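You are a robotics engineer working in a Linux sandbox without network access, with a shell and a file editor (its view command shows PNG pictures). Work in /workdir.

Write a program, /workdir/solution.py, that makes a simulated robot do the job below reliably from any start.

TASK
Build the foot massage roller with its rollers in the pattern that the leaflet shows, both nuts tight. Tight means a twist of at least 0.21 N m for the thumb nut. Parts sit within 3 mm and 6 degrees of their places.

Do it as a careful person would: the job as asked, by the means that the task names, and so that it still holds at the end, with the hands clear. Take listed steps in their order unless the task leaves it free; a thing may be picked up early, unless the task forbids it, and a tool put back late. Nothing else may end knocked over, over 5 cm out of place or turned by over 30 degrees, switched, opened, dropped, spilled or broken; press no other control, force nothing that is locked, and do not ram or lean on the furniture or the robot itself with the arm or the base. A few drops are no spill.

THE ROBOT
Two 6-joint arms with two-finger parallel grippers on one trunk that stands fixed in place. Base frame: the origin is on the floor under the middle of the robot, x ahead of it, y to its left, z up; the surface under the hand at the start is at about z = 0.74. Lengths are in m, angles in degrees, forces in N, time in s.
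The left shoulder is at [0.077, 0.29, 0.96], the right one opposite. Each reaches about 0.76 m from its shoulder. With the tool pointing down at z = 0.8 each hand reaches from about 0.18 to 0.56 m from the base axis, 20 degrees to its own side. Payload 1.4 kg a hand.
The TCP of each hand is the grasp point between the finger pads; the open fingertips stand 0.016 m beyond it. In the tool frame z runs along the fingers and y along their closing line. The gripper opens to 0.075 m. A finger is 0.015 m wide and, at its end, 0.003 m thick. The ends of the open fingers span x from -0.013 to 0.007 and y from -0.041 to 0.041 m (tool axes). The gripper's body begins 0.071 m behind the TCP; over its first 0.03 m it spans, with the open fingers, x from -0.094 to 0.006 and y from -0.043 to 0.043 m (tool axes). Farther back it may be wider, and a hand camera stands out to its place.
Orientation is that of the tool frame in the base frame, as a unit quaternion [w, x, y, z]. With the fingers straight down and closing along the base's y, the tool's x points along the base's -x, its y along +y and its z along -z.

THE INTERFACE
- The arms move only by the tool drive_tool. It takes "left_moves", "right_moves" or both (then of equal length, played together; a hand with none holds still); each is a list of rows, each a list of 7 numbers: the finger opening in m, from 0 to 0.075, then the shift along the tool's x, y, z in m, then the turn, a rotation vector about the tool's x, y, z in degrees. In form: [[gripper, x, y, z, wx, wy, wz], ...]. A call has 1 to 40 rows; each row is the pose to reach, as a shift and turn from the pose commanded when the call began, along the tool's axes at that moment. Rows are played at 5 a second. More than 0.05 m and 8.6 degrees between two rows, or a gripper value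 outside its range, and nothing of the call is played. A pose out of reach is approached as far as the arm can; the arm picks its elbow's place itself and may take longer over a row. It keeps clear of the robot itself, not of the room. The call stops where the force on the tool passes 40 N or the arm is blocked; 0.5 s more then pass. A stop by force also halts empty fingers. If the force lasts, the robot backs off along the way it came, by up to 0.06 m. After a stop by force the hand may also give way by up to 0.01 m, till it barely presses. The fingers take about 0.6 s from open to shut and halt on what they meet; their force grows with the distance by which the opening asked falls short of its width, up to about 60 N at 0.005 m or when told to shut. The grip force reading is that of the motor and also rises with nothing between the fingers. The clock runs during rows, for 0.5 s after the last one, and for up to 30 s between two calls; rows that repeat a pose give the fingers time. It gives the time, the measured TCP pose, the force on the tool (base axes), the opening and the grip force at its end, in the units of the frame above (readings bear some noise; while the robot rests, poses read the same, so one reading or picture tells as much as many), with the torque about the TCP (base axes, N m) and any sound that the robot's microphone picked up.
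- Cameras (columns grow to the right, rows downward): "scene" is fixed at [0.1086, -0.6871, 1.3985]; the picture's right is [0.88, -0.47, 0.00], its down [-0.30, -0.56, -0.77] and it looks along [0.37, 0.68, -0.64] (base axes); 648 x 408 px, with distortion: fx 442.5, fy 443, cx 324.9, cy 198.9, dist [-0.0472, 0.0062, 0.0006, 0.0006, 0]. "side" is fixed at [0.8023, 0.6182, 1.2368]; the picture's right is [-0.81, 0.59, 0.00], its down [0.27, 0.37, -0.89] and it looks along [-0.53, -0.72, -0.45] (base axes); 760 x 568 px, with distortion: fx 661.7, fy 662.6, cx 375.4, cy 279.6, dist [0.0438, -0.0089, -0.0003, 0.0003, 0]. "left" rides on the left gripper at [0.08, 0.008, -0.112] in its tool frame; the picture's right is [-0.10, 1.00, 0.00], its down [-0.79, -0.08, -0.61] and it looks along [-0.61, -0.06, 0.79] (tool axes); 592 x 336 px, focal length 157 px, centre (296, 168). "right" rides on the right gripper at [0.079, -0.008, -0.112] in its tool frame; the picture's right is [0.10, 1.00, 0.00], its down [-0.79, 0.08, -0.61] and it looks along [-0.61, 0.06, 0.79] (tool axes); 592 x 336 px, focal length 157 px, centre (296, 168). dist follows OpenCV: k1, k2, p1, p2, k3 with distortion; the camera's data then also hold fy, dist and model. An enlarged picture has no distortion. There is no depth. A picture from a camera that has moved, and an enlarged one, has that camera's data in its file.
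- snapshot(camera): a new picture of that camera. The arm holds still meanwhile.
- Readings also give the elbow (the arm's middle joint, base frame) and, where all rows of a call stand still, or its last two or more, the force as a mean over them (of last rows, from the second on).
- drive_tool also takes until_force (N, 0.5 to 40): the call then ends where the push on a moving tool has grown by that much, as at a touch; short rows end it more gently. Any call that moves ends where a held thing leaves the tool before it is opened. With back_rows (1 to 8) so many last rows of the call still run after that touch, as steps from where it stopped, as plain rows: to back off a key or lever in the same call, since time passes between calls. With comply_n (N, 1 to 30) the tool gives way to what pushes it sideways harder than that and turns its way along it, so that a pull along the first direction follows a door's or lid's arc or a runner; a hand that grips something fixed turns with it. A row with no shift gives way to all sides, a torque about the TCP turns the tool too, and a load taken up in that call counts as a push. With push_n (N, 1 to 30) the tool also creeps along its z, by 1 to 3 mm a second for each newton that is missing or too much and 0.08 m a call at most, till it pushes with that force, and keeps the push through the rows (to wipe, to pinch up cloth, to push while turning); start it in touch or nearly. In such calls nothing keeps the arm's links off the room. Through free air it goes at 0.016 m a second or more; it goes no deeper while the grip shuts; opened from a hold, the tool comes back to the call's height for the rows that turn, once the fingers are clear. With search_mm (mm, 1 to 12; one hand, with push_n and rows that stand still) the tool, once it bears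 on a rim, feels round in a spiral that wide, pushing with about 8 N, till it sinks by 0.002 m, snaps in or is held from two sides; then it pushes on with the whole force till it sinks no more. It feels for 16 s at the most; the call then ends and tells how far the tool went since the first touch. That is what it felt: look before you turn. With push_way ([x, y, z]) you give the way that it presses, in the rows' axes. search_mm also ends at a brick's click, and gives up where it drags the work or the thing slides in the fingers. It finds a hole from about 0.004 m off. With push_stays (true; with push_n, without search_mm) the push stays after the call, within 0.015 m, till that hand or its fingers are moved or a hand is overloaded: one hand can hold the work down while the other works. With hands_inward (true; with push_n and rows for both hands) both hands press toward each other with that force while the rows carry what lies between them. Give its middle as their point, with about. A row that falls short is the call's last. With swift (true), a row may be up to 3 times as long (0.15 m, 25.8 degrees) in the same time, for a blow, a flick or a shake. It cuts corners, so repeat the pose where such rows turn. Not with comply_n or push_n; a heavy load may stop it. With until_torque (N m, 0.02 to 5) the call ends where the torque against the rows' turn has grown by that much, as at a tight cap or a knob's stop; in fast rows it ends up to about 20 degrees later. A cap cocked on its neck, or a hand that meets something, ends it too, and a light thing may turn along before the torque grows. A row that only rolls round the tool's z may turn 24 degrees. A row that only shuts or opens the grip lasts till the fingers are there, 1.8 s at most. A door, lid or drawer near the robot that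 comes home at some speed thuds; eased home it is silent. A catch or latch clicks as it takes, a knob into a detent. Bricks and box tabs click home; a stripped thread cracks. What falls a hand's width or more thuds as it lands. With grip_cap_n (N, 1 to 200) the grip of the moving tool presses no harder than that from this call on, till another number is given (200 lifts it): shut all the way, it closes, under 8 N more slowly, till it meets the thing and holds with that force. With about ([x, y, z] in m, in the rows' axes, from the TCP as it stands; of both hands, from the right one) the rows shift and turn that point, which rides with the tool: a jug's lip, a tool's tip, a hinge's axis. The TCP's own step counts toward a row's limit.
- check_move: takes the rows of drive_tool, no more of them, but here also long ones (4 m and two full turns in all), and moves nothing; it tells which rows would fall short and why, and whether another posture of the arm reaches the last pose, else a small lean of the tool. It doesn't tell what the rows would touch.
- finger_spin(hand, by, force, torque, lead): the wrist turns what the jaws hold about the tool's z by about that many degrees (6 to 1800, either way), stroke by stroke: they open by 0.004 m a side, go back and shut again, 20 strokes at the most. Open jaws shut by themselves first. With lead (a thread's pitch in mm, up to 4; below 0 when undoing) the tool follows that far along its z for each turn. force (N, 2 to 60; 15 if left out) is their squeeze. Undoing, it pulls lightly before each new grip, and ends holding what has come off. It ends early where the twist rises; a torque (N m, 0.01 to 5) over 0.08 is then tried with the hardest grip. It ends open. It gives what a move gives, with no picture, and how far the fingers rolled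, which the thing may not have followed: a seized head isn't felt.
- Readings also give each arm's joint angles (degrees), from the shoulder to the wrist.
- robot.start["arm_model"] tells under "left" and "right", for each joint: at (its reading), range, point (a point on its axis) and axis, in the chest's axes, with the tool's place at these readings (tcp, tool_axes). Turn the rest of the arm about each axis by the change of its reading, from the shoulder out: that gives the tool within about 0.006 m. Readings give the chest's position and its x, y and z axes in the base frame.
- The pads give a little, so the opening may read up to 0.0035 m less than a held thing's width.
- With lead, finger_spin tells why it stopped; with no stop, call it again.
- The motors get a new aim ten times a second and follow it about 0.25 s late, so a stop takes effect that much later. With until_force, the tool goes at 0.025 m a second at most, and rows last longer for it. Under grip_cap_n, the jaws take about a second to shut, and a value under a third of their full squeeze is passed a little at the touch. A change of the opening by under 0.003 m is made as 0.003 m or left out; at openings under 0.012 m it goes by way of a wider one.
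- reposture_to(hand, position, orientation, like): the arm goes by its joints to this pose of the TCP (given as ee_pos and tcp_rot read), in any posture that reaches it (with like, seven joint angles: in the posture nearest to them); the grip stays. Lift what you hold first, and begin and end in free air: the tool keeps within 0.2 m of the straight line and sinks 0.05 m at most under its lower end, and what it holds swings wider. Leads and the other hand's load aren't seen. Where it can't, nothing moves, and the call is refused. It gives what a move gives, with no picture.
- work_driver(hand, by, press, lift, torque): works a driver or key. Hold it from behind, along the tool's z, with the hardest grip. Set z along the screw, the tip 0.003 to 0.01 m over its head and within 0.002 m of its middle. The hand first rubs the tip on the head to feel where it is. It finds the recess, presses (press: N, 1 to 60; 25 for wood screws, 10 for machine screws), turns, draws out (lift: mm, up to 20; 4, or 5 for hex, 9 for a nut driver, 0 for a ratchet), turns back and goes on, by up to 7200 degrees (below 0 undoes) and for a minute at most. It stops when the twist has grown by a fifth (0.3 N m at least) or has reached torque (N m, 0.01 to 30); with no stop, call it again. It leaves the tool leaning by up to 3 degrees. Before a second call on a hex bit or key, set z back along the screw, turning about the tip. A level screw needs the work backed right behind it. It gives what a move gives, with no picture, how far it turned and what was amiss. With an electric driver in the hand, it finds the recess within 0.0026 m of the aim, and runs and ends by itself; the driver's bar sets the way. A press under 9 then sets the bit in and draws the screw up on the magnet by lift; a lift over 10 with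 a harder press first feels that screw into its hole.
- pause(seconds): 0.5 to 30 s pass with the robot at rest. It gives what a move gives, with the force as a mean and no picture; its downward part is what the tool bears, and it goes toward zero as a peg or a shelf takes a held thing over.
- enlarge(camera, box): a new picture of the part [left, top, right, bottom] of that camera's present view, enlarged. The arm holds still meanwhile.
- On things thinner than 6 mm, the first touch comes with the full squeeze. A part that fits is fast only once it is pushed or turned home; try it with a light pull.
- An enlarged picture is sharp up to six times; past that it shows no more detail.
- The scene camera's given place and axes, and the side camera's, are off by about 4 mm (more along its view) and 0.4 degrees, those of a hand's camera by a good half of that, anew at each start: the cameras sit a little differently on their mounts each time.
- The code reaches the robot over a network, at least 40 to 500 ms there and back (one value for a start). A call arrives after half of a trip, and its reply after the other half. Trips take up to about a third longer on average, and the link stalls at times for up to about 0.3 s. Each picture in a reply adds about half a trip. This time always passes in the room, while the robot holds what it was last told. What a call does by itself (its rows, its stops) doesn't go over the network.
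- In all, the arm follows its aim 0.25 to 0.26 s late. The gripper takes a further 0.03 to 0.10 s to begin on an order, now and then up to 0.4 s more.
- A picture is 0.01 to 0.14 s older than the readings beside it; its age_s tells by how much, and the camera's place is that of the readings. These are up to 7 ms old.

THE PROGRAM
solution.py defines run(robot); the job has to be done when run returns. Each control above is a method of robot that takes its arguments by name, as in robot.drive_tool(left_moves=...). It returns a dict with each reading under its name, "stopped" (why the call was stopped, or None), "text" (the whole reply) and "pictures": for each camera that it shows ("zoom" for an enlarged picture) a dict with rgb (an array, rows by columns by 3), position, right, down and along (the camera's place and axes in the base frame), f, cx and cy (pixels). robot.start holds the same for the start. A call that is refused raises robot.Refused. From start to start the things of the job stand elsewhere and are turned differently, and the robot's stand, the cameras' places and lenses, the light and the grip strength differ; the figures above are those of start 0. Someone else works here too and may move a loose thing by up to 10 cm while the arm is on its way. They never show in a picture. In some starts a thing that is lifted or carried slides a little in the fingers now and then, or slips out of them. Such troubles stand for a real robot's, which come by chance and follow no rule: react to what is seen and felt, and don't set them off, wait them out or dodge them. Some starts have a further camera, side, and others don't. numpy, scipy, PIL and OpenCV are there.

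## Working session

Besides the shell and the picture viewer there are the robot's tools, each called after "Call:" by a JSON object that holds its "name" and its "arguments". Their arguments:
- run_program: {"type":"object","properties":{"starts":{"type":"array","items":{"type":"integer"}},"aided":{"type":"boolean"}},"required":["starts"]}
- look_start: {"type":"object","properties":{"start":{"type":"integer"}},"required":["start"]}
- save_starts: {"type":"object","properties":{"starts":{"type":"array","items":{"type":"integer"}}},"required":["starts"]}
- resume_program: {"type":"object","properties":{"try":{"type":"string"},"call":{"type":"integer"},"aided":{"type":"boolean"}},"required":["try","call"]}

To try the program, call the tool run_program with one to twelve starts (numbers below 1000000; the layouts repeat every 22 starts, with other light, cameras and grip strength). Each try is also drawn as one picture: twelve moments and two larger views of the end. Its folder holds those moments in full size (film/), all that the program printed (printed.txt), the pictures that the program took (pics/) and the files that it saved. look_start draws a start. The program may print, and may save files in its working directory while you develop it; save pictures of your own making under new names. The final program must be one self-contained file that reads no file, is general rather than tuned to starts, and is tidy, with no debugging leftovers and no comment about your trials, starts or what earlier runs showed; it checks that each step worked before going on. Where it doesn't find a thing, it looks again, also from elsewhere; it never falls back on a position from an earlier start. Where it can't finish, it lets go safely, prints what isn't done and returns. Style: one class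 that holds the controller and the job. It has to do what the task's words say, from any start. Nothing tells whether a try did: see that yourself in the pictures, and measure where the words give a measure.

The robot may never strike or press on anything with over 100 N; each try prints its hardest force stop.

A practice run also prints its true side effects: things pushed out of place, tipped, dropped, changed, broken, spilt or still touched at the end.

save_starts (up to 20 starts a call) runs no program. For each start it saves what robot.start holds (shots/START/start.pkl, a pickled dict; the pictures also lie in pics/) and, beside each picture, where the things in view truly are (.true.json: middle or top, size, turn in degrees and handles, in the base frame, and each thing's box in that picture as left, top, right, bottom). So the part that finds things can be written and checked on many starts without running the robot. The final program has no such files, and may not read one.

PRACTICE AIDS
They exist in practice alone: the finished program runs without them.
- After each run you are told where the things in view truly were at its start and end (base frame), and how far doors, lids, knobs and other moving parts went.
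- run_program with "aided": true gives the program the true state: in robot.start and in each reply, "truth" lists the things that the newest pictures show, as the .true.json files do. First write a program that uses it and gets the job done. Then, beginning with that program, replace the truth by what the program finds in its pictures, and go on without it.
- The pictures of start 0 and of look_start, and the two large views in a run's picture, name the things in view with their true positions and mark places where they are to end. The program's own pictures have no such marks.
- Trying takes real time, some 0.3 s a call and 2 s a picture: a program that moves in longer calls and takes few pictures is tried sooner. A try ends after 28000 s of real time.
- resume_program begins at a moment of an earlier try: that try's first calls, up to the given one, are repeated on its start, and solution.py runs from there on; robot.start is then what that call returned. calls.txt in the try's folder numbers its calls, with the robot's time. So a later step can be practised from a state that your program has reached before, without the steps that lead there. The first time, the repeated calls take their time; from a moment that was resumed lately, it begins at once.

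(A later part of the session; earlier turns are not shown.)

Call:
{"name": "run_program", "arguments": {"starts": [46,50,77,66,69,71,80,74,91,100,102,103], "aided": true}}

```text
start 46: the program ran to its end; ended at 1458 s after 1118 calls; force stops 0; side effects: none; picture: runs/034_start46/film.png
truly, at the start (base frame, m): roller axle middle [0.53, -0.07, 0.814], turned -90.0 degrees; roller axle middle [0.53, -0.118, 0.814], turned -90.0 degrees; roller axle middle [0.53, -0.166, 0.814], turned -90.0 degrees; roller axle middle [0.53, -0.214, 0.814], turned -90.0 degrees; ribbed roller middle [0.259, 0.233, 0.754], turned 98.0 degrees; fluted roller middle [0.48, 0.44, 0.754], turned 171.0 degrees; fluted roller middle [0.442, -0.119, 0.768], turned -109.0 degrees; ribbed roller middle [0.552, 0.341, 0.768], turned 144.0 degrees; knobbly roller middle [0.476, -0.057, 0.768], turned 125.0 degrees; knobbly roller middle [0.453, 0.367, 0.768], turned 94.0 degrees; knobbly roller middle [0.3, -0.216, 0.768], turned -166.0 degrees; knobbly roller middle [0.559, 0.444, 0.754], turned -175.0 degrees; ribbed roller middle [0.316, 0.436, 0.754], turned 7.0 degrees; fluted roller middle [0.26, 0.026, 0.754], turned 94.0 degrees; fluted roller middle [0.495, -0.228, 0.768], turned -110.0 degrees; ribbed roller middle [0.503, 0.241, 0.768], turned 76.0 degrees
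truly, at the end (base frame, m): roller axle middle [0.45, 0.028, 0.817], turned -121.0 degrees; roller axle middle [0.45, 0.062, 0.817], turned -42.0 degrees; roller axle middle [0.45, 0.096, 0.817], turned -43.0 degrees; roller axle middle [0.45, 0.13, 0.817], turned -44.0 degrees; ribbed roller middle [0.449, 0.028, 0.85], turned 112.0 degrees; fluted roller middle [0.45, 0.063, 0.85], turned 79.0 degrees; fluted roller middle [0.449, 0.063, 0.786], turned -63.0 degrees; ribbed roller middle [0.449, 0.028, 0.786], turned 42.0 degrees; knobbly roller middle [0.45, 0.096, 0.818], turned 157.0 degrees; knobbly roller middle [0.45, 0.131, 0.818], turned 0.0 degrees; knobbly roller middle [0.449, 0.063, 0.818], turned -147.0 degrees; knobbly roller middle [0.449, 0.028, 0.818], turned -57.0 degrees; ribbed roller middle [0.45, 0.131, 0.85], turned -109.0 degrees; fluted roller middle [0.45, 0.097, 0.85], turned -175.0 degrees; fluted roller middle [0.45, 0.097, 0.786], turned -39.0 degrees; ribbed roller middle [0.45, 0.131, 0.786], turned -8.0 degrees
The massage roller is built and both nuts are tight.
calls 1118 real 4868 cpu 135

start 50: the program ran to its end; ended at 1766 s after 1303 calls; force stops 0; side effects: none; picture: runs/034_start50/film.png
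truly, at the start (base frame, m): roller axle middle [0.58, -0.07, 0.814], turned -90.0 degrees; roller axle middle [0.58, -0.118, 0.814], turned -90.0 degrees; roller axle middle [0.58, -0.166, 0.814], turned -90.0 degrees; roller axle middle [0.58, -0.214, 0.814], turned -90.0 degrees; ribbed roller middle [0.501, 0.332, 0.768], turned -106.0 degrees; fluted roller middle [0.559, 0.341, 0.768], turned 157.0 degrees; fluted roller middle [0.515, -0.103, 0.768], turned -87.0 degrees; ribbed roller middle [0.598, 0.25, 0.768], turned 35.0 degrees; knobbly roller middle [0.391, 0.451, 0.754], turned 175.0 degrees; knobbly roller middle [0.487, 0.217, 0.768], turned -177.0 degrees; knobbly roller middle [0.527, -0.222, 0.768], turned 35.0 degrees; knobbly roller middle [0.313, 0.237, 0.754], turned -104.0 degrees; ribbed roller middle [0.566, 0.438, 0.754], turned 152.0 degrees; fluted roller middle [0.637, 0.399, 0.754], turned -86.0 degrees; fluted roller middle [0.432, -0.215, 0.768], turned 28.0 degrees; ribbed roller middle [0.46, 0.262, 0.768], turned 171.0 degrees
truly, at the end (base frame, m): roller axle middle [0.5, 0.028, 0.817], turned -92.0 degrees; roller axle middle [0.5, 0.062, 0.817], turned -76.0 degrees; roller axle middle [0.5, 0.096, 0.817], turned -54.0 degrees; roller axle middle [0.501, 0.13, 0.817], turned -55.0 degrees; ribbed roller middle [0.501, 0.13, 0.786], turned 175.0 degrees; fluted roller middle [0.5, 0.096, 0.786], turned 86.0 degrees; fluted roller middle [0.5, 0.062, 0.786], turned -31.0 degrees; ribbed roller middle [0.501, 0.13, 0.85], turned -28.0 degrees; knobbly roller middle [0.5, 0.028, 0.818], turned 156.0 degrees; knobbly roller middle [0.501, 0.13, 0.818], turned 31.0 degrees; knobbly roller middle [0.501, 0.096, 0.818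], turned 96.0 degrees; knobbly roller middle [0.501, 0.062, 0.818], turned -19.0 degrees; ribbed roller middle [0.5, 0.028, 0.85], turned 39.0 degrees; fluted roller middle [0.501, 0.062, 0.85], turned -124.0 degrees; fluted roller middle [0.501, 0.096, 0.85], turned 101.0 degrees; ribbed roller middle [0.5, 0.028, 0.786], turned 113.0 degrees
The massage roller is built and both nuts are tight.
calls 1303 real 5644 cpu 156

start 77: the program ran to its end; ended at 1595 s after 1138 calls; force stops 0; side effects: none; picture: runs/034_start77/film.png
truly, at the start (base frame, m): roller axle middle [0.58, -0.17, 0.814], turned -90.0 degrees; roller axle middle [0.58, -0.218, 0.814], turned -90.0 degrees; roller axle middle [0.58, -0.266, 0.814], turned -90.0 degrees; roller axle middle [0.58, -0.314, 0.814], turned -90.0 degrees; ribbed roller middle [0.528, 0.173, 0.768], turned 59.0 degrees; fluted roller middle [0.323, 0.235, 0.754], turned 92.0 degrees; fluted roller middle [0.467, -0.262, 0.768], turned 130.0 degrees; ribbed roller middle [0.513, 0.269, 0.768], turned -150.0 degrees; knobbly roller middle [0.359, -0.176, 0.768], turned -166.0 degrees; knobbly roller middle [0.563, 0.116, 0.768], turned -55.0 degrees; knobbly roller middle [0.521, -0.273, 0.768], turned 154.0 degrees; knobbly roller middle [0.592, 0.295, 0.768], turned 135.0 degrees; ribbed roller middle [0.303, 0.309, 0.754], turned -141.0 degrees; fluted roller middle [0.435, 0.139, 0.768], turned 176.0 degrees; fluted roller middle [0.351, -0.322, 0.768], turned 99.0 degrees; ribbed roller middle [0.411, 0.256, 0.768], turned -162.0 degrees
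truly, at the end (base frame, m): roller axle middle [0.5, -0.071, 0.817], turned -101.0 degrees; roller axle middle [0.5, -0.037, 0.817], turned -83.0 degrees; roller axle middle [0.5, -0.003, 0.817], turned -79.0 degrees; roller axle middle [0.501, 0.031, 0.817], turned -89.0 degrees; ribbed roller middle [0.501, 0.031, 0.786], turned -4.0 degrees; fluted roller middle [0.5, -0.038, 0.85], turned 91.0 degrees; fluted roller middle [0.5, -0.003, 0.786], turned -167.0 degrees; ribbed roller middle [0.5, -0.071, 0.786], turned 139.0 degrees; knobbly roller middle [0.5, -0.038, 0.818], turned -102.0 degrees; knobbly roller middle [0.5, -0.071, 0.818], turned -91.0 degrees; knobbly roller middle [0.5, -0.004, 0.818], turned -125.0 degrees; knobbly roller middle [0.501, 0.031, 0.818], turned 56.0 degrees; ribbed roller middle [0.5, -0.071, 0.85], turned 179.0 degrees; fluted roller middle [0.5, -0.004, 0.85], turned -156.0 degrees; fluted roller middle [0.5, -0.037, 0.786], turned -178.0 degrees; ribbed roller middle [0.501, 0.031, 0.85], turned 140.0 degrees
The massage roller is built and both nuts are tight.
calls 1138 real 5329 cpu 127

start 66: the program ran to its end; ended at 1509 s after 1103 calls; force stops 0; side effects: none; picture: runs/034_start66/film.png
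truly, at the start (base frame, m): roller axle middle [0.53, -0.22, 0.814], turned -90.0 degrees; roller axle middle [0.53, -0.268, 0.814], turned -90.0 degrees; roller axle middle [0.53, -0.316, 0.814], turned -90.0 degrees; roller axle middle [0.53, -0.364, 0.814], turned -90.0 degrees; ribbed roller middle [0.478, 0.2, 0.768], turned 120.0 degrees; fluted roller middle [0.299, 0.296, 0.754], turned -176.0 degrees; fluted roller middle [0.333, -0.257, 0.768], turned 62.0 degrees; ribbed roller middle [0.522, 0.054, 0.768], turned -93.0 degrees; knobbly roller middle [0.344, 0.223, 0.768], turned -3.0 degrees; knobbly roller middle [0.392, 0.073, 0.768], turned 34.0 degrees; knobbly roller middle [0.386, -0.361, 0.768], turned 177.0 degrees; knobbly roller middle [0.591, 0.201, 0.754], turned -93.0 degrees; ribbed roller middle [0.34, 0.158, 0.768], turned -90.0 degrees; fluted roller middle [0.503, 0.247, 0.768], turned -5.0 degrees; fluted roller middle [0.45, -0.236, 0.768], turned -90.0 degrees; ribbed roller middle [0.522, 0.102, 0.768], turned -12.0 degrees
truly, at the end (base frame, m): roller axle middle [0.45, -0.122, 0.817], turned -143.0 degrees; roller axle middle [0.45, -0.02, 0.817], turned -66.0 degrees; roller axle middle [0.45, -0.054, 0.817], turned -76.0 degrees; roller axle middle [0.45, -0.088, 0.817], turned -56.0 degrees; ribbed roller middle [0.45, -0.019, 0.786], turned 56.0 degrees; fluted roller middle [0.45, -0.087, 0.85], turned 8.0 degrees; fluted roller middle [0.45, -0.087, 0.786], turned 132.0 degrees; ribbed roller middle [0.45, -0.02, 0.85], turned -143.0 degrees; knobbly roller middle [0.45, -0.087, 0.818], turned -70.0 degrees; knobbly roller middle [0.45, -0.054, 0.818], turned -15.0 degrees; knobbly roller middle [0.45, -0.019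, 0.818], turned -94.0 degrees; knobbly roller middle [0.45, -0.122, 0.818], turned 77.0 degrees; ribbed roller middle [0.45, -0.122, 0.85], turned -66.0 degrees; fluted roller middle [0.45, -0.054, 0.85], turned -93.0 degrees; fluted roller middle [0.45, -0.053, 0.786], turned -22.0 degrees; ribbed roller middle [0.45, -0.121, 0.786], turned -53.0 degrees
The massage roller is built and both nuts are tight.
calls 1103 real 4980 cpu 132

start 69: the program ran to its end; ended at 500 s after 372 calls; force stops 0; side effects: none; picture: runs/034_start69/film.png
truly, at the start (base frame, m): roller axle middle [0.53, -0.22, 0.814], turned -90.0 degrees; roller axle middle [0.53, -0.268, 0.814], turned -90.0 degrees; roller axle middle [0.53, -0.316, 0.814], turned -90.0 degrees; roller axle middle [0.53, -0.364, 0.814], turned -90.0 degrees; ribbed roller middle [0.483, 0.164, 0.768], turned -26.0 degrees; fluted roller middle [0.319, 0.257, 0.768], turned -60.0 degrees; fluted roller middle [0.431, -0.302, 0.768], turned -175.0 degrees; ribbed roller middle [0.316, 0.157, 0.768], turned -117.0 degrees; knobbly roller middle [0.547, 0.082, 0.768], turned -118.0 degrees; knobbly roller middle [0.49, 0.214, 0.768], turned 54.0 degrees; knobbly roller middle [0.427, -0.351, 0.768], turned -177.0 degrees; knobbly roller middle [0.527, 0.296, 0.754], turned 1.0 degrees; ribbed roller middle [0.36, 0.206, 0.768], turned 102.0 degrees; fluted roller middle [0.471, 0.063, 0.768], turned 0.0 degrees; fluted roller middle [0.45, -0.236, 0.768], turned -90.0 degrees; ribbed roller middle [0.371, 0.254, 0.768], turned -115.0 degrees
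truly, at the end (base frame, m): roller axle middle [0.483, -0.272, 0.765], turned 31.0 degrees; roller axle middle [0.45, -0.088, 0.817], turned -81.0 degrees; roller axle middle [0.45, -0.02, 0.817], turned -75.0 degrees; roller axle middle [0.45, -0.054, 0.817], turned -59.0 degrees; ribbed roller middle [0.483, 0.164, 0.768], turned -26.0 degrees; fluted roller middle [0.319, 0.257, 0.768], turned -60.0 degrees; fluted roller middle [0.431, -0.302, 0.768], turned -175.0 degrees; ribbed roller middle [0.316, 0.157, 0.768], turned -117.0 degrees; knobbly roller middle [0.547, 0.082, 0.768], turned -118.0 degrees; knobbly roller middle [0.49, 0.214, 0.768], turned 54.0 degrees; knobbly roller middle [0.427, -0.351, 0.768], turned -177.0 degrees; knobbly roller middle [0.527, 0.296, 0.754], turned 1.0 degrees; ribbed roller middle [0.36, 0.206, 0.768], turned 102.0 degrees; fluted roller middle [0.471, 0.063, 0.768], turned 0.0 degrees; fluted roller middle [0.45, -0.236, 0.768], turned -90.0 degrees; ribbed roller middle [0.371, 0.254, 0.768], turned -115.0 degrees
Giving up, as 6 attempts with the axle have failed. Not fitted: axle, ribbed, fluted, fluted, ribbed, knobbly, knobbly, knobbly, knobbly, ribbed, fluted, fluted, ribbed, rail, nut, nut.
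calls 372 real 853 cpu 140

start 71: the program ran to its end; ended at 1636 s after 1028 calls; force stops 0; side effects: none; picture: runs/034_start71/film.png
truly, at the start (base frame, m): roller axle middle [0.48, -0.27, 0.814], turned -90.0 degrees; roller axle middle [0.48, -0.318, 0.814], turned -90.0 degrees; roller axle middle [0.48, -0.366, 0.814], turned -90.0 degrees; roller axle middle [0.48, -0.414, 0.814], turned -90.0 degrees; ribbed roller middle [0.443, 0.021, 0.768], turned -115.0 degrees; fluted roller middle [0.343, 0.24, 0.754], turned 1.0 degrees; fluted roller middle [0.353, -0.318, 0.768], turned -101.0 degrees; ribbed roller middle [0.27, 0.025, 0.768], turned 2.0 degrees; knobbly roller middle [0.326, 0.044, 0.768], turned -168.0 degrees; knobbly roller middle [0.222, 0.183, 0.754], turned 90.0 degrees; knobbly roller middle [0.4, -0.41, 0.768], turned -90.0 degrees; knobbly roller middle [0.442, 0.193, 0.768], turned 115.0 degrees; ribbed roller middle [0.323, 0.136, 0.768], turned 49.0 degrees; fluted roller middle [0.265, 0.082, 0.768], turned 14.0 degrees; fluted roller middle [0.407, -0.32, 0.768], turned 134.0 degrees; ribbed roller middle [0.438, 0.08, 0.768], turned -4.0 degrees
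truly, at the end (base frame, m): roller axle middle [0.4, -0.104, 0.817], turned -76.0 degrees; roller axle middle [0.401, -0.07, 0.817], turned -70.0 degrees; roller axle middle [0.4, -0.138, 0.817], turned -57.0 degrees; roller axle middle [0.4, -0.172, 0.817], turned -77.0 degrees; ribbed roller middle [0.4, -0.172, 0.786], turned -81.0 degrees; fluted roller middle [0.4, -0.138, 0.85], turned -134.0 degrees; fluted roller middle [0.399, -0.138, 0.786], turned -22.0 degrees; ribbed roller middle [0.4, -0.07, 0.786], turned 31.0 degrees; knobbly roller middle [0.4, -0.104, 0.818], turned 152.0 degrees; knobbly roller middle [0.4, -0.172, 0.818], turned 97.0 degrees; knobbly roller middle [0.4, -0.07, 0.818], turned 8.0 degrees; knobbly roller middle [0.4, -0.138, 0.818], turned 57.0 degrees; ribbed roller middle [0.4, -0.172, 0.85], turned 68.0 degrees; fluted roller middle [0.4, -0.103, 0.85], turned -5.0 degrees; fluted roller middle [0.4, -0.104, 0.786], turned -148.0 degrees; ribbed roller middle [0.4, -0.07, 0.85], turned -54.0 degrees
The massage roller is built and both nuts are tight.
calls 1028 real 5220 cpu 105

start 80: the program ran to its end; ended at 1445 s after 1122 calls; force stops 0; side effects: none; picture: runs/034_start80/film.png
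truly, at the start (base frame, m): roller axle middle [0.48, -0.27, 0.814], turned -90.0 degrees; roller axle middle [0.48, -0.318, 0.814], turned -90.0 degrees; roller axle middle [0.48, -0.366, 0.814], turned -90.0 degrees; roller axle middle [0.48, -0.414, 0.814], turned -90.0 degrees; ribbed roller middle [0.47, 0.108, 0.768], turned -90.0 degrees; fluted roller middle [0.29, 0.17, 0.768], turned -90.0 degrees; fluted roller middle [0.353, -0.434, 0.768], turned 163.0 degrees; ribbed roller middle [0.484, 0.232, 0.754], turned 1.0 degrees; knobbly roller middle [0.497, -0.134, 0.768], turned -74.0 degrees; knobbly roller middle [0.389, 0.073, 0.768], turned 75.0 degrees; knobbly roller middle [0.246, -0.312, 0.768], turned 30.0 degrees; knobbly roller middle [0.35, 0.121, 0.768], turned 68.0 degrees; ribbed roller middle [0.201, 0.027, 0.754], turned 85.0 degrees; fluted roller middle [0.248, 0.177, 0.768], turned -178.0 degrees; fluted roller middle [0.351, -0.286, 0.768], turned 179.0 degrees; ribbed roller middle [0.427, 0.204, 0.768], turned -177.0 degrees
truly, at the end (base frame, m): roller axle middle [0.4, -0.172, 0.817], turned -98.0 degrees; roller axle middle [0.4, -0.07, 0.817], turned -69.0 degrees; roller axle middle [0.4, -0.104, 0.817], turned -56.0 degrees; roller axle middle [0.4, -0.138, 0.817], turned -56.0 degrees; ribbed roller middle [0.401, -0.07, 0.786], turned -159.0 degrees; fluted roller middle [0.401, -0.104, 0.85], turned -85.0 degrees; fluted roller middle [0.401, -0.104, 0.786], turned -92.0 degrees; ribbed roller middle [0.399, -0.172, 0.85], turned 101.0 degrees; knobbly roller middle [0.401, -0.07, 0.818], turned -43.0 degrees; knobbly roller middle [0.401, -0.104, 0.818], turned 29.0 degrees; knobbly roller middle [0.401, -0.138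, 0.818], turned 110.0 degrees; knobbly roller middle [0.399, -0.172, 0.818], turned 97.0 degrees; ribbed roller middle [0.401, -0.07, 0.85], turned -43.0 degrees; fluted roller middle [0.401, -0.138, 0.85], turned -167.0 degrees; fluted roller middle [0.401, -0.138, 0.786], turned -82.0 degrees; ribbed roller middle [0.4, -0.172, 0.786], turned 129.0 degrees
The massage roller is built and both nuts are tight.
calls 1122 real 4879 cpu 132

start 74: the program ran to its end; ended at 1944 s after 1326 calls; force stops 0; side effects: none; picture: runs/034_start74/film.png
truly, at the start (base frame, m): roller axle middle [0.63, -0.12, 0.814], turned -90.0 degrees; roller axle middle [0.63, -0.168, 0.814], turned -90.0 degrees; roller axle middle [0.63, -0.216, 0.814], turned -90.0 degrees; roller axle middle [0.63, -0.264, 0.814], turned -90.0 degrees; ribbed roller middle [0.372, 0.069, 0.754], turned -94.0 degrees; fluted roller middle [0.412, 0.342, 0.768], turned 158.0 degrees; fluted roller middle [0.5, -0.253, 0.768], turned 80.0 degrees; ribbed roller middle [0.507, 0.348, 0.768], turned 75.0 degrees; knobbly roller middle [0.558, 0.252, 0.768], turned 155.0 degrees; knobbly roller middle [0.546, 0.185, 0.768], turned -31.0 degrees; knobbly roller middle [0.58, -0.181, 0.768], turned 6.0 degrees; knobbly roller middle [0.615, 0.152, 0.768], turned -136.0 degrees; ribbed roller middle [0.466, 0.218, 0.768], turned 91.0 degrees; fluted roller middle [0.367, 0.142, 0.754], turned -86.0 degrees; fluted roller middle [0.472, -0.147, 0.768], turned -1.0 degrees; ribbed roller middle [0.469, 0.302, 0.768], turned 166.0 degrees
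truly, at the end (base frame, m): roller axle middle [0.55, -0.022, 0.817], turned -100.0 degrees; roller axle middle [0.55, 0.012, 0.817], turned -79.0 degrees; roller axle middle [0.55, 0.046, 0.817], turned -55.0 degrees; roller axle middle [0.55, 0.08, 0.817], turned -59.0 degrees; ribbed roller middle [0.55, -0.021, 0.85], turned -125.0 degrees; fluted roller middle [0.551, 0.046, 0.786], turned 133.0 degrees; fluted roller middle [0.55, 0.046, 0.85], turned 149.0 degrees; ribbed roller middle [0.55, 0.08, 0.85], turned 72.0 degrees; knobbly roller middle [0.551, 0.047, 0.818], turned 156.0 degrees; knobbly roller middle [0.55, 0.081, 0.818], turned -40.0 degrees; knobbly roller middle [0.551, 0.012, 0.818], turned 18.0 degrees; knobbly roller middle [0.55, -0.022, 0.818], turned -145.0 degrees; ribbed roller middle [0.551, 0.081, 0.786], turned 88.0 degrees; fluted roller middle [0.551, 0.012, 0.85], turned -95.0 degrees; fluted roller middle [0.551, 0.012, 0.786], turned -22.0 degrees; ribbed roller middle [0.55, -0.022, 0.786], turned 155.0 degrees
The massage roller is built and both nuts are tight.
calls 1326 real 6093 cpu 132

start 91: the program ran to its end; ended at 1488 s after 1047 calls; force stops 0; side effects: none; picture: runs/034_start91/film.png
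truly, at the start (base frame, m): roller axle middle [0.53, -0.22, 0.814], turned -90.0 degrees; roller axle middle [0.53, -0.268, 0.814], turned -90.0 degrees; roller axle middle [0.53, -0.316, 0.814], turned -90.0 degrees; roller axle middle [0.53, -0.364, 0.814], turned -90.0 degrees; ribbed roller middle [0.483, 0.164, 0.768], turned -26.0 degrees; fluted roller middle [0.319, 0.257, 0.768], turned -60.0 degrees; fluted roller middle [0.431, -0.302, 0.768], turned -175.0 degrees; ribbed roller middle [0.316, 0.157, 0.768], turned -117.0 degrees; knobbly roller middle [0.547, 0.082, 0.768], turned -118.0 degrees; knobbly roller middle [0.49, 0.214, 0.768], turned 54.0 degrees; knobbly roller middle [0.427, -0.351, 0.768], turned -177.0 degrees; knobbly roller middle [0.527, 0.296, 0.754], turned 1.0 degrees; ribbed roller middle [0.36, 0.206, 0.768], turned 102.0 degrees; fluted roller middle [0.471, 0.063, 0.768], turned 0.0 degrees; fluted roller middle [0.45, -0.236, 0.768], turned -90.0 degrees; ribbed roller middle [0.371, 0.254, 0.768], turned -115.0 degrees
truly, at the end (base frame, m): roller axle middle [0.45, -0.122, 0.817], turned -104.0 degrees; roller axle middle [0.45, -0.088, 0.817], turned -75.0 degrees; roller axle middle [0.451, -0.02, 0.817], turned -81.0 degrees; roller axle middle [0.45, -0.054, 0.817], turned -66.0 degrees; ribbed roller middle [0.45, -0.122, 0.786], turned -75.0 degrees; fluted roller middle [0.451, -0.054, 0.85], turned -90.0 degrees; fluted roller middle [0.451, -0.088, 0.786], turned -83.0 degrees; ribbed roller middle [0.451, -0.02, 0.786], turned -73.0 degrees; knobbly roller middle [0.451, -0.088, 0.818], turned -176.0 degrees; knobbly roller middle [0.451, -0.054, 0.818], turned -13.0 degrees; knobbly roller middle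 [0.451, -0.02, 0.818], turned -88.0 degrees; knobbly roller middle [0.45, -0.122, 0.818], turned 4.0 degrees; ribbed roller middle [0.451, -0.02, 0.85], turned 32.0 degrees; fluted roller middle [0.451, -0.088, 0.85], turned -7.0 degrees; fluted roller middle [0.451, -0.054, 0.786], turned -23.0 degrees; ribbed roller middle [0.45, -0.122, 0.85], turned -161.0 degrees
The massage roller is built and both nuts are tight.
calls 1047 real 5275 cpu 109

start 100: the program ran to its end; ended at 1554 s after 1185 calls; force stops 0; side effects: none; picture: runs/034_start100/film.png
truly, at the start (base frame, m): roller axle middle [0.58, -0.27, 0.814], turned -90.0 degrees; roller axle middle [0.58, -0.318, 0.814], turned -90.0 degrees; roller axle middle [0.58, -0.366, 0.814], turned -90.0 degrees; roller axle middle [0.58, -0.414, 0.814], turned -90.0 degrees; ribbed roller middle [0.349, 0.003, 0.768], turned 25.0 degrees; fluted roller middle [0.438, 0.155, 0.768], turned 89.0 degrees; fluted roller middle [0.453, -0.368, 0.768], turned 53.0 degrees; ribbed roller middle [0.655, 0.19, 0.754], turned -95.0 degrees; knobbly roller middle [0.509, 0.253, 0.754], turned 172.0 degrees; knobbly roller middle [0.413, 0.078, 0.768], turned 95.0 degrees; knobbly roller middle [0.53, -0.373, 0.768], turned 89.0 degrees; knobbly roller middle [0.383, 0.183, 0.768], turned 71.0 degrees; ribbed roller middle [0.479, 0.091, 0.768], turned -71.0 degrees; fluted roller middle [0.551, 0.019, 0.768], turned 135.0 degrees; fluted roller middle [0.544, -0.423, 0.768], turned 95.0 degrees; ribbed roller middle [0.31, -0.152, 0.754], turned -88.0 degrees
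truly, at the end (base frame, m): roller axle middle [0.501, -0.07, 0.817], turned -90.0 degrees; roller axle middle [0.5, -0.104, 0.817], turned -82.0 degrees; roller axle middle [0.5, -0.138, 0.817], turned -90.0 degrees; roller axle middle [0.5, -0.172, 0.817], turned -83.0 degrees; ribbed roller middle [0.501, -0.07, 0.786], turned 51.0 degrees; fluted roller middle [0.5, -0.104, 0.85], turned 61.0 degrees; fluted roller middle [0.501, -0.104, 0.786], turned 142.0 degrees; ribbed roller middle [0.5, -0.172, 0.85], turned -123.0 degrees; knobbly roller middle [0.5, -0.172, 0.818], turned -57.0 degrees; knobbly roller middle [0.5, -0.104, 0.818], turned 134.0 degrees; knobbly roller middle [0.501, -0.07, 0.818], turned -173.0 degrees; knobbly roller middle [0.5, -0.138, 0.818], turned 93.0 degrees; ribbed roller middle [0.5, -0.172, 0.786], turned -33.0 degrees; fluted roller middle [0.5, -0.138, 0.85], turned 99.0 degrees; fluted roller middle [0.5, -0.138, 0.786], turned 172.0 degrees; ribbed roller middle [0.5, -0.07, 0.85], turned -129.0 degrees
The massage roller is built and both nuts are tight.
calls 1185 real 5040 cpu 146

start 102: the program ran to its end; ended at 1509 s after 1013 calls; force stops 0; side effects: none; picture: runs/034_start102/film.png
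truly, at the start (base frame, m): roller axle middle [0.48, -0.27, 0.814], turned -90.0 degrees; roller axle middle [0.48, -0.318, 0.814], turned -90.0 degrees; roller axle middle [0.48, -0.366, 0.814], turned -90.0 degrees; roller axle middle [0.48, -0.414, 0.814], turned -90.0 degrees; ribbed roller middle [0.47, 0.108, 0.768], turned -90.0 degrees; fluted roller middle [0.29, 0.17, 0.768], turned -90.0 degrees; fluted roller middle [0.353, -0.434, 0.768], turned 163.0 degrees; ribbed roller middle [0.484, 0.232, 0.754], turned 1.0 degrees; knobbly roller middle [0.497, -0.134, 0.768], turned -74.0 degrees; knobbly roller middle [0.389, 0.073, 0.768], turned 75.0 degrees; knobbly roller middle [0.246, -0.312, 0.768], turned 30.0 degrees; knobbly roller middle [0.35, 0.121, 0.768], turned 68.0 degrees; ribbed roller middle [0.201, 0.027, 0.754], turned 85.0 degrees; fluted roller middle [0.248, 0.177, 0.768], turned -178.0 degrees; fluted roller middle [0.351, -0.286, 0.768], turned 179.0 degrees; ribbed roller middle [0.427, 0.204, 0.768], turned -177.0 degrees
truly, at the end (base frame, m): roller axle middle [0.4, -0.104, 0.817], turned -79.0 degrees; roller axle middle [0.4, -0.07, 0.817], turned -78.0 degrees; roller axle middle [0.4, -0.138, 0.817], turned -58.0 degrees; roller axle middle [0.4, -0.172, 0.817], turned -79.0 degrees; ribbed roller middle [0.4, -0.171, 0.786], turned -144.0 degrees; fluted roller middle [0.401, -0.103, 0.85], turned -92.0 degrees; fluted roller middle [0.401, -0.137, 0.786], turned -100.0 degrees; ribbed roller middle [0.4, -0.171, 0.85], turned 91.0 degrees; knobbly roller middle [0.401, -0.069, 0.818], turned -43.0 degrees; knobbly roller middle [0.4, -0.171, 0.818], turned 98.0 degrees; knobbly roller middle [0.4, -0.137,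 0.818], turned 118.0 degrees; knobbly roller middle [0.401, -0.103, 0.818], turned 17.0 degrees; ribbed roller middle [0.401, -0.07, 0.85], turned -41.0 degrees; fluted roller middle [0.4, -0.137, 0.85], turned -163.0 degrees; fluted roller middle [0.401, -0.103, 0.786], turned -103.0 degrees; ribbed roller middle [0.401, -0.07, 0.786], turned 103.0 degrees
The massage roller is built and both nuts are tight.
calls 1013 real 4763 cpu 102

start 103: the program ran to its end; ended at 1423 s after 1109 calls; force stops 0; side effects: none; picture: runs/034_start103/film.png
truly, at the start (base frame, m): roller axle middle [0.48, -0.27, 0.814], turned -90.0 degrees; roller axle middle [0.48, -0.318, 0.814], turned -90.0 degrees; roller axle middle [0.48, -0.366, 0.814], turned -90.0 degrees; roller axle middle [0.48, -0.414, 0.814], turned -90.0 degrees; ribbed roller middle [0.495, -0.013, 0.768], turned 142.0 degrees; fluted roller middle [0.22, 0.086, 0.754], turned 82.0 degrees; fluted roller middle [0.252, -0.37, 0.768], turned 100.0 degrees; ribbed roller middle [0.286, 0.01, 0.768], turned -37.0 degrees; knobbly roller middle [0.453, 0.106, 0.768], turned -165.0 degrees; knobbly roller middle [0.332, 0.119, 0.768], turned 84.0 degrees; knobbly roller middle [0.431, -0.415, 0.768], turned -53.0 degrees; knobbly roller middle [0.491, 0.209, 0.768], turned 165.0 degrees; ribbed roller middle [0.307, 0.188, 0.768], turned -26.0 degrees; fluted roller middle [0.424, 0.167, 0.768], turned 125.0 degrees; fluted roller middle [0.385, -0.329, 0.768], turned 25.0 degrees; ribbed roller middle [0.552, 0.111, 0.754], turned 78.0 degrees
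truly, at the end (base frame, m): roller axle middle [0.4, -0.102, 0.817], turned -83.0 degrees; roller axle middle [0.4, -0.068, 0.817], turned -80.0 degrees; roller axle middle [0.4, -0.136, 0.817], turned -57.0 degrees; roller axle middle [0.4, -0.17, 0.817], turned -70.0 degrees; ribbed roller middle [0.4, -0.17, 0.786], turned 121.0 degrees; fluted roller middle [0.4, -0.136, 0.85], turned 0.0 degrees; fluted roller middle [0.4, -0.136, 0.786], turned -164.0 degrees; ribbed roller middle [0.4, -0.068, 0.786], turned -17.0 degrees; knobbly roller middle [0.4, -0.102, 0.818], turned 142.0 degrees; knobbly roller middle [0.4, -0.17, 0.818], turned 51.0 degrees; knobbly roller middle [0.4, -0.068, 0.818], turned 45.0 degrees; knobbly roller middle [0.4, -0.136, 0.818], turned 95.0 degrees; ribbed roller middle [0.4, -0.068, 0.85], turned -80.0 degrees; fluted roller middle [0.4, -0.102, 0.85], turned 54.0 degrees; fluted roller middle [0.4, -0.102, 0.786], turned 88.0 degrees; ribbed roller middle [0.4, -0.17, 0.85], turned 61.0 degrees
The massage roller is built and both nuts are tight.
calls 1109 real 4807 cpu 142
```

```bash
cd /workdir; python3 st.py 034 | cut -c1-1100
```

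```text
== 034_start100 0:ssp. 1:ssXsssXssXssXssp. 2:ssXsssp. 3:ssp. 4:ss.... 5:ss.... 6:s.... 7:s... 8: 8:ss... 9:s.... 10:s.... 11L:ss... 12L:ss... 13:ssp. 14:ss.. SL: 15L:ss.. 16:ss.. 17:ssXs 18:ssXs
   53 t61 NOTE rffrkkkkrffr [ 497 -123] 2 | 405 pick 0.10 36.60 | 405 t463 SETBACK the knobbly is no longer where it was | 531 empty 0.35 0.58 | 681 t796 NOTE nochoice | 681 t796 NOTE nochoice | 681 t796 NOTE nochoice | 681 t796 NOTE nochoice | 681 t796 NOTE nochoice | 681 t796 NOTE nochoice | 681 t796 NOTE nochoice | 800 t944 stroke right 16 40 | 978 t1234 twist 45 8 0.49 | 1020 t1277 stroke right 18 30 | 1177 t1546 twist 45 7 0.52 | 1185 t1553 MARK DONE
== 034_start102 0:ssp. 1:ssp. 2:ss.. 3:ss.. 4:ss... 5:ss.... 6:ss.... 7:sss.... 8:ss.... 9:ss...p 10: 10: 10:ss.... 11:ss.... 12L:ss... 13:ss... 14:ss... 15L:ss.. 16:ss.. 17:ssXs 18:ssXs
   48 t60 NOTE rffrkkkkrffr [ 416 -132] 1 | 253 seen [-0.04  3.27 -0.58  5.78  1.96  0.04] 0.61 | 257 seen [-1.58 -2.78  0.14 -6.3  -2.6   0.22] 0.85 | 349 t470 SETBACK a place is out of the right hand's reach | 403 t546 SETBACK a place is out of the right hand's reach | 713 t951 stroke right 21 20 | 831 t1192 twist 8 2 0.29 | 843 t1207 twist 45 2 0.50 | 882 t1254 stroke right 21 20 | 992 t1484 twist 8 2 0.33 | 1006 t1502 twist 45 3 0.47 | 1013 t1509 MARK DONE
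== 034_start103 0:ssp. 1:ss.. 2:ss.. 3:ssss.. 4:ss.... 5:ss.... 6:ss.... 7:ss.... 8:ss.... 9:ss.... 10:ss.... 11:ss.... 12:ss... 13:ss... 14L:ss.. SL: 15L:ss.. 16:ssXssspp 17:ssXs 18L:ssXs
   53 t57 NOTE rffrkkkkrffr [ 403 -120] 2 | 241 part ribbed True 0.50 0.79 146 [  | 606 t685 NOTE nochoice | 606 t685 NOTE nochoice | 606 t685 NOTE nochoice | 606 t685 NOTE nochoice | 606 t685 NOTE nochoice | 606 t685 NOTE nochoice | 606 t685 NOTE nochoice | 757 t853 stroke right 19 30 | 908 t1112 twist 45 6 0.59 | 958 t1163 stroke right 21 20 | 1086 t1399 twist 8 2 0.33 | 1101 t1416 twist 45 3 0.49 | 1109 t1423 MARK DONE
== 034_start46 0:sssXssspp 1:ssp. 2:sssp. 3:ssp. 4:ss.... 5:ss.... 6:ss.... 7:ss.... 8:ss.... 9: 9:ss.... 10:ss.... 11L:ss... 12L:ss... 13L:ss.. 14L:ss.. 15L:ss.. 16:sss.. 17:ssXs 18:sXs
   53 t59 NOTE rffrkkkkrffr [448  72] 2 | 414 pick 0.28 36.40 | 414 t477 SETBACK the knobbly is no longer where it was | 470 seen [ 0.68 -4.34  3.59  5.94 -0.88  0.09] 0.74 | 475 seen [-0.13  3.88 -2.33 -5.17  1.11 -0.01] 0.87 | 763 t885 stroke left 21 20 | 886 t1110 twist 8 2 0.34 | 901 t1127 twist 45 6 0.51 | 943 t1173 stroke right 17 40 | 1110 t1450 twist 45 5 0.57 | 1118 t1458 MARK DONE
== 034_start50 0:ssXsssXsssp. 1:ssXssssp. 2:ssp. 3:ssXsssssXsssssXsssXssp. 4:s.... 5:ss.... 6:s.... 7:ss.... 8:s.... 9:s.... 10L:ss... 11L:ss... 12:ss.p. 13:ss..Xs SL: 14L:ss.. SL: 15L:ss.. 16:ssss.Xss.. 17:ssXs 18:ssXs
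   53 t67 NOTE rffrkkkkrffr [497  81] 2 | 304 seen [ 0.59 -1.22 -7.79  0.07 -0.24  0.  ] 0.87 | 311 seen [ 0.05  0.28  7.24 -0.04 -0.14  0.  ] 0.94 | 445 seen [ 0.45  1.6  -0.97 -0.72  0.34 -0.  ] 0.6 | 551 seen [ 0.92  1.34 -0.41 -1.37 -0.05  0.02] 0.62 | 620 seen [ 1.16  2.    2.99 -0.99 -2.04  0.01] 0.45 | 656 seen [ 1.34  4.95 -1.09 -3.32  0.97  0.06] 0.57 | 694 seen [-0.8  -0.42 -1.84  1.22 -0.17  0.01] 0.54 | 716 t858 NOTE nochoice | 716 t858 NOTE nochoice | 716 t858 NOTE nochoice | 716 t858 NOTE nochoice | 716 t858 NOTE nochoice | 716 t858 NOTE nochoice | 716 t858 NOTE nochoice | 769 t934 NOTE nochoice | 769 t934 NOTE nochoice | 769 t934 NOTE nochoice | 769 t934 NOTE nochoice | 769 t934 NOTE nochoice | 769 t934 NOTE nochoice | 769 t934 NOTE nochoice | 828 seen [ 1.88  2.91 -6.98 -1.25  1.18  0.81] 0.38 | 838 seen [ 1.54  1.66  0.33 -0.09 -0.07  0.45] 0.36 | 848 seen [ 2.41  0.97  2.98 -0.49 -0.35  0.63] 0.38 | 856 seen [3.21 1.36 1.7  0.04 0.02 0.06] 0.52 | 929 t1133 stroke left 20 20 | 1073 t1391 twist 32 5 0.48 | 1123 t1446 stroke left 16 40 | 1295 t1756 twist 45 2 0.48 | 13
== 034_start66 0:ssp. 1: 1:ssp. 2:ss.. 3L:ssXsssp. 4:ss... 5:ss..p. 6:ss.... 7:ss.... 8:ss.... 9:ss.... 10:ss.... 11L:ss.. 12:ss... 13:ss... 14L:ss.. 15:s... 16:ss.. 17: 17:ssXs 18:ssXsssXs
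   53 t60 NOTE rffrkkkkrffr [454 -72] 2 | 97 t140 NOTE drop 1 | 105 t149 SETBACK the axle is not between the fingers | 218 pick 0.51 6.70  | 223 seen [-7.31  3.37  0.2   1.23  5.19  0.09] 0.88 | 463 seen [1.37 0.6  3.52 3.01 2.16 0.08] 0.55 | 471 empty 0.34 0.54 | 662 t842 NOTE drop 17 | 669 t848 SETBACK the nut is not between the fingers | 746 t942 stroke right 17 40 | 910 t1214 twist 45 5 0.52 | 971 t1275 stroke right 22 20 | 1095 t1501 twist 45 2 0.47 | 1103 t1509 MARK DONE
== 034_start69 0:ssXsssp. 1:ssp. 2:ss.. 3:
   48 t51 NOTE rffrkkkkrffr [439 -78] 1 | 172 t200 NOTE drop 3 | 179 t208 SETBACK the axle is not between the fingers | 220 t257 NOTE nochoice | 220 t257 NOTE nochoice | 220 t257 NOTE nochoice | 220 t257 NOTE nochoice | 220 t257 NOTE nochoice | 220 t257 NOTE nochoice | 220 t257 NOTE nochoice | 220 t257 NOTE nochoice | 220 t257 NOTE nochoice | 220 t257 SETBACK no axle can be brought to its place | 258 t329 NOTE nochoice | 258 t329 NOTE nochoice | 258 t329 NOTE nochoice | 258 t329 NOTE nochoice | 258 t329 NOTE nochoice | 258 t329 NOTE nochoice | 258 t329 NOTE nochoice | 258 t329 NOTE nochoice | 258 t329 NOTE nochoice | 258 t329 SETBACK no axle can be brought to its place | 296 t386 NOTE nochoice | 296 t386 NOTE nochoice | 296 t386 NOTE nochoice | 296 t386 NOTE nochoice | 296 t386 NOTE nochoice | 296 t386 NOTE nochoice | 296 t386 NOTE nochoice | 296 t386 NOTE nochoice | 296 t386 NOTE nochoice | 296 t386 SETBACK no axle can be brought to its place | 334 t443 NOTE nochoice | 334 t443 NOTE nochoice | 334 t443 NOTE nochoice | 334 t443 NOTE nochoice | 334 t443 NOTE nochoice | 334 t443 NOTE n
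== 034_start71 0:ss.. 1:ssss.. 2:ssXsssXsss.. 3:ssp. 4:ss.p.. 5:ss.... 6:ss.... 7:ss.... 8:ss.... 9:ss..p. 10:ssp.p. 11L:ss... 12:ss... 13:ss... 14L:ss.. 15:ss... 16:ss.p 17:ssXs 18:ssXs
   53 t74 NOTE rffrkkkkrffr [ 394 -120] 2 | 703 t1010 stroke right 21 20 | 833 t1278 twist 8 2 0.28 | 844 t1294 twist 45 2 0.57 | 884 t1347 stroke right 21 20 | 1020 t1627 twist 45 5 0.51 | 1028 t1636 MARK DONE
== 034_start74 0:ssXsssXssXssXsssXssXssssp. 1:ssp. 2:sssp. 3:ssss.. 4:ss.. 5:ss... 6:s... 7:ss..Xs 8:ss.. 9:ss... 10:ss... 11:ssp. 12:ss.. 13:ssp.p 14L:ss.. 15L:ss.. 16:ssss.. 17:ssXs 18: 18:ssXs
   53 t72 NOTE rffrkkkkrffr [550  30] 2 | 814 t1066 stroke left 14 40 | 1015 t1424 twist 45 6 0.48 | 1036 t1453 NOTE drop 18 | 1042 t1460 SETBACK the nut is not between the fingers | 1124 t1578 stroke right 14 40 | 1219 part nut True 0.51 0.64 74 [ 0.04 | 1319 t1934 twist 45 7 0.47 | 1326 t1944 MARK DONE
== 034_start77 0:ss.. 1:ssXsssXsspp 2:ssssp. 3:ss.. 4:ss... 5:ss.... 6:ss.... 7:ss.... 8:ss... 9:ss..p. 10:ss.... 11:ss.... 12:ss... 13:ss... 14L:ss.. 15L:ss.. 16:ss.. 17:ssXs 18:ssXs
   53 t65 NOTE rffrkkkkrffr [497 -18] 2 | 302 part ribbed True 0.51 0.76 116 [  | 410 part ribbed True 0.50 0.79 111 [  | 423 seen [ 1.86  2.53  0.7  -0.67  0.35  0.01] 0.64 | 476 part knobbly True 0.51 0.81 91 [- | 681 part ribbed True 0.51 0.83 82 [ 0 | 742 seen [-1.54 -1.8  -1.32  0.36  5.11 -0.02] 0.66 | 749 t933 stroke left 18 40 | 905 t1227 twist 45 6 0.47 | 947 t1275 stroke right 17 40 | 1130 t1586 twist 45 8 0.48 | 1138 t1595 MARK DONE
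== 034_start80 0:sssp. 1: 1:ssss.. 2:ss.. 3L:ssXsssXssssp. 4:ss... 5:ss.... 6:ss.... 7:ss...p 8:s.... 9:ss..p. 10: 10:ss.... 11:ss... 12L:ss... 13:ss... 14:ss... 15L:ss.. 16:ssXsss.. 17:ssXs 18:ssXs
   48 t51 NOTE rffrkkkkrffr [ 403 -120] 1 | 103 t137 NOTE drop 1 | 110 t145 SETBACK the axle is not between the fingers | 484 t576 SETBACK a place is out of the right hand's reach | 606 part knobbly True 0.49 0.71 70 [- | 816 t945 stroke right 21 20 | 953 t1182 twist 45 5 0.52 | 987 t1217 stroke right 21 20 | 1101 t1424 twist 8 2 0.26 | 1115 t1439 twist 45 6 0.53 | 1122 t1445 MARK DONE
== 034_start91 0:ssss.. 1:ssp. 2:ssp. 3:ssXss.. 4:s.... 5:ss.... 6:ss.... 7:ss.. 8:ss.... 9:ss.ppp 10:ss.... 11L:ss... 12:ssXsss.p. 13:ss.. 14:ssppp 15:ss.Xs 16:ss.. 17:ssXs 18:ssXs
   53 t65 NOTE rffrkkkkrffr [439 -66] 2 | 484 seen [ 1.31  0.14  0.46  2.95 -0.03  0.06] 0.45 | 707 t882 stroke left 18 40 | 867 t1182 twist 45 10 0.48 | 910 t1231 stroke right 22 20 | 1039 t1480 twist 45 4 0.50 | 1047 t1488 MARK DONE
```

View /workdir/runs/034_start100/film.png

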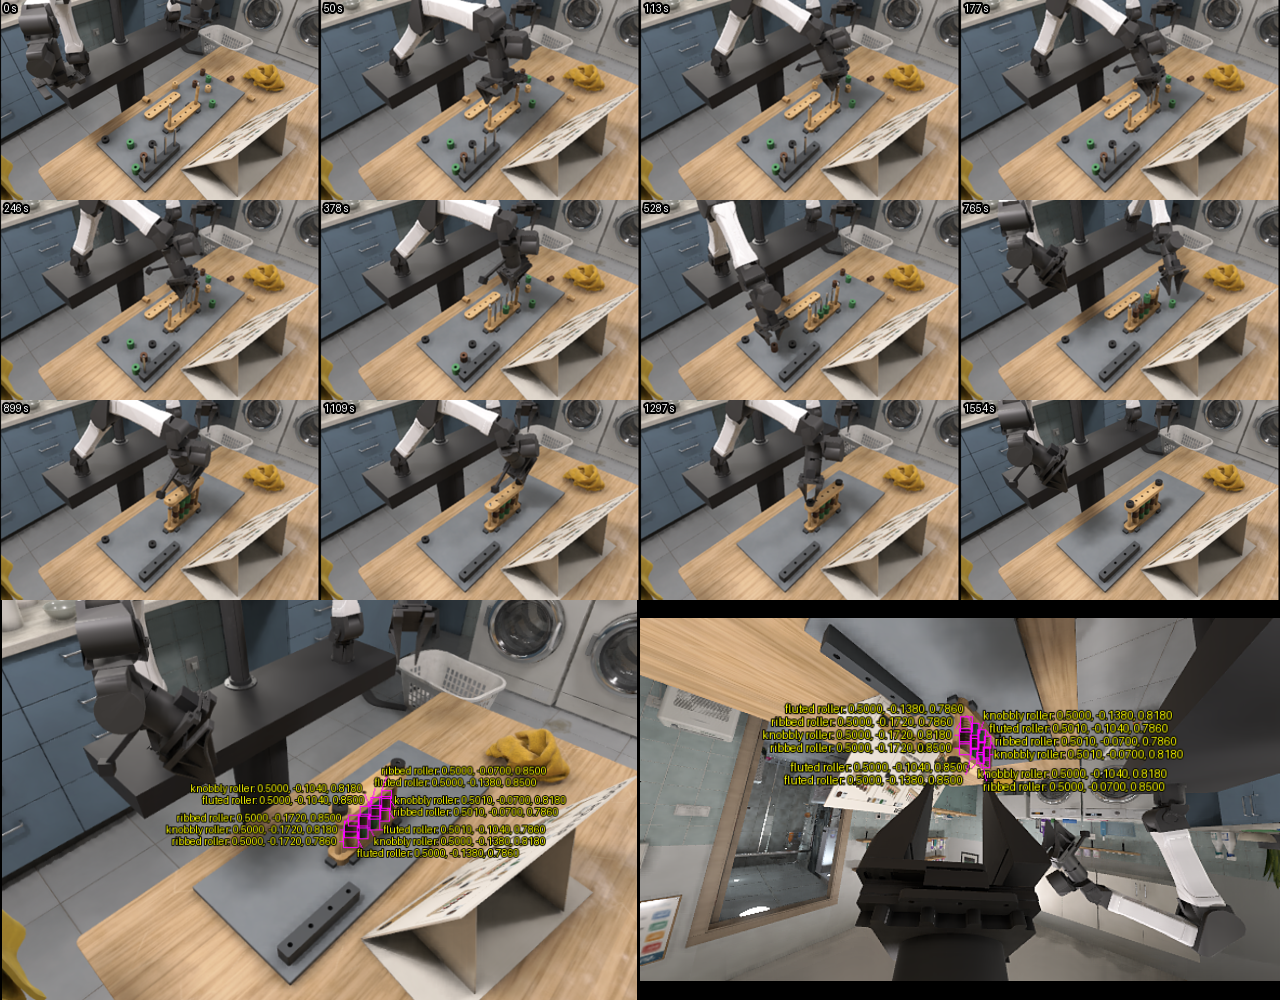

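```bash
cd /workdir && awk '$1>=60 && $1<=200' runs/034_start74/notes.txt | cut -c1-170 | head -64
```

```text
60 t116  settle 10.82 2 0.86
62 t120 pick 0.78 7.00 [ 0.09 -0.08  0.01 -0.    0.    0.  ]
62 t120 MARK held
67 t125  seen ['le', 'ri', 'sc', 'si'] [ 0.63  1.13 -1.51 -0.24 -0.23  0.01] 165 0.85
73 t135  settle 3.56 6 0.54
77 t135  seen ['le', 'ri', 'sc', 'si'] [-0.11  0.1  -0.29 -0.21 -0.19  0.  ] 179 0.92
77 t135  settle 0.65 0 0.65
79 t141  lower 6.00 False pushed off [ 2.92  3.31 13.33] lag [ 2.39  2.56  7.07  0.81 -0.99  0.12] [-3.5, -2.9, 2.1] 7.00
83 t141  seen ['le', 'ri', 'sc', 'si'] [ 0.86 -0.42  1.8   0.23  0.11  0.01] 181 0.90
88 t145  seen ['le', 'ri', 'sc', 'si'] [-0.36 -0.23 -2.89 -0.23  0.05  0.  ] 171 0.86
91 t151  settle 2.83 3 0.60
95 t151  seen ['le', 'ri', 'sc', 'si'] [-1.18  1.44  0.77 -0.04 -0.13  0.  ] 177 0.89
103 t163  settle 1.17 8 2.55
105 t167  lower 6.00 False pushed off [ 3.37  4.25 13.24] lag [ 2.45  1.33  7.01  0.73 -0.86  0.04] [0.2, -1.5, 2.3] 7.00
109 t167  seen ['le', 'ri', 'sc', 'si'] [ 0.85 -0.64  0.76 -0.05 -0.19 -0.  ] 180 0.86
114 t171  seen ['le', 'ri', 'sc', 'si'] [-1.53  1.19 -1.48 -0.14  0.18 -0.  ] 176 0.89
122 t184  settle 0.95 8 2.73
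124 t187  lower 6.00 False pushed off [ 5.84  4.12 12.91] lag [ 3.64  1.8   6.65  0.79 -0.97  0.03] [1.1, 1.9, 2.2] 7.00
128 t187  seen ['le', 'ri', 'sc', 'si'] [ 0.76 -0.61  1.12 -0.18 -0.12 -0.01] 178 0.87
133 t192  seen ['le', 'ri', 'sc', 'si'] [ 0.63 -1.32 -0.37  0.26  0.41 -0.  ] 178 0.92
139 t202  settle 1.18 6 0.17
141 t206  lower 6.00 False pushed off [ 4.1   2.14 13.28] lag [ 3.11  1.82  7.04  0.71 -0.97 -0.01] [-0.3, 0.5, 2.1] 7.00
145 t206  seen ['le', 'ri', 'sc', 'si'] [ 0.19  0.5   1.09 -0.12 -0.26 -0.01] 177 0.89
150 t210  seen ['le', 'ri', 'sc', 'si'] [-0.43 -0.46 -1.48 -0.08  0.19 -0.  ] 168 0.90
152 t214  settle 2.42 2 0.46
156 t214  seen ['le', 'ri', 'sc', 'si'] [ 0.3  -0.37  0.38  0.16  0.15 -0.  ] 179 0.93
156 t214  settle 0.57 0 0.57
158 t220  lower 6.00 False pushed off [ 4.8   1.68 13.32] lag [ 3.77  1.74  7.03  0.82 -1.15 -0.09] [-0.8, 0.0, 2.4] 7.00
162 t220  seen ['le', 'ri', 'sc', 'si'] [-0.33  1.1   0.55 -0.27 -0.38 -0.01] 175 0.85
167 t225  seen ['le', 'ri', 'sc', 'si'] [-1.02  0.7  -0.57 -0.    0.29 -0.  ] 175 0.91
167 t225  settle 0.62 0 0.62
169 t230  lower 6.00 False pushed off [ 3.74  2.73 13.2 ] lag [ 2.41  2.34  6.99  0.61 -0.82  0.05] [-2.2, -1.6, 1.6] 7.00
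173 t230  seen ['le', 'ri', 'sc', 'si'] [ 0.54 -0.04  1.23 -0.02 -0.18 -0.  ] 177 0.89
178 t234  seen ['le', 'ri', 'sc', 'si'] [-0.24 -0.37 -0.75 -0.27 -0.05  0.  ] 170 0.88
186 t247  settle 2.02 8 0.45
190 t247  seen ['le', 'ri', 'sc', 'si'] [-0.52  0.72 -0.08  0.29  0.24 -0.  ] 176 0.89
192 t252  settle 1.66 2 0.57
196 t252  seen ['le', 'ri', 'sc', 'si'] [-0.06 -0.01 -0.24 -0.1  -0.03 -0.  ] 177 0.90
196 t252  settle 0.64 0 0.64
198 t258  lower 6.00 True pushed off [-0.61 -0.89  6.24] lag [-0.88 -0.56  0.25  0.    0.09  0.04] [1.4, 2.1, 1.4] 7.00
199 t259  lower 0.00 True  off [-1.16 -0.77  0.96] lag [-0.68  0.06  0.93  0.08 -0.17  0.01] [1.7, -0.6, 0.7] 7.00
```

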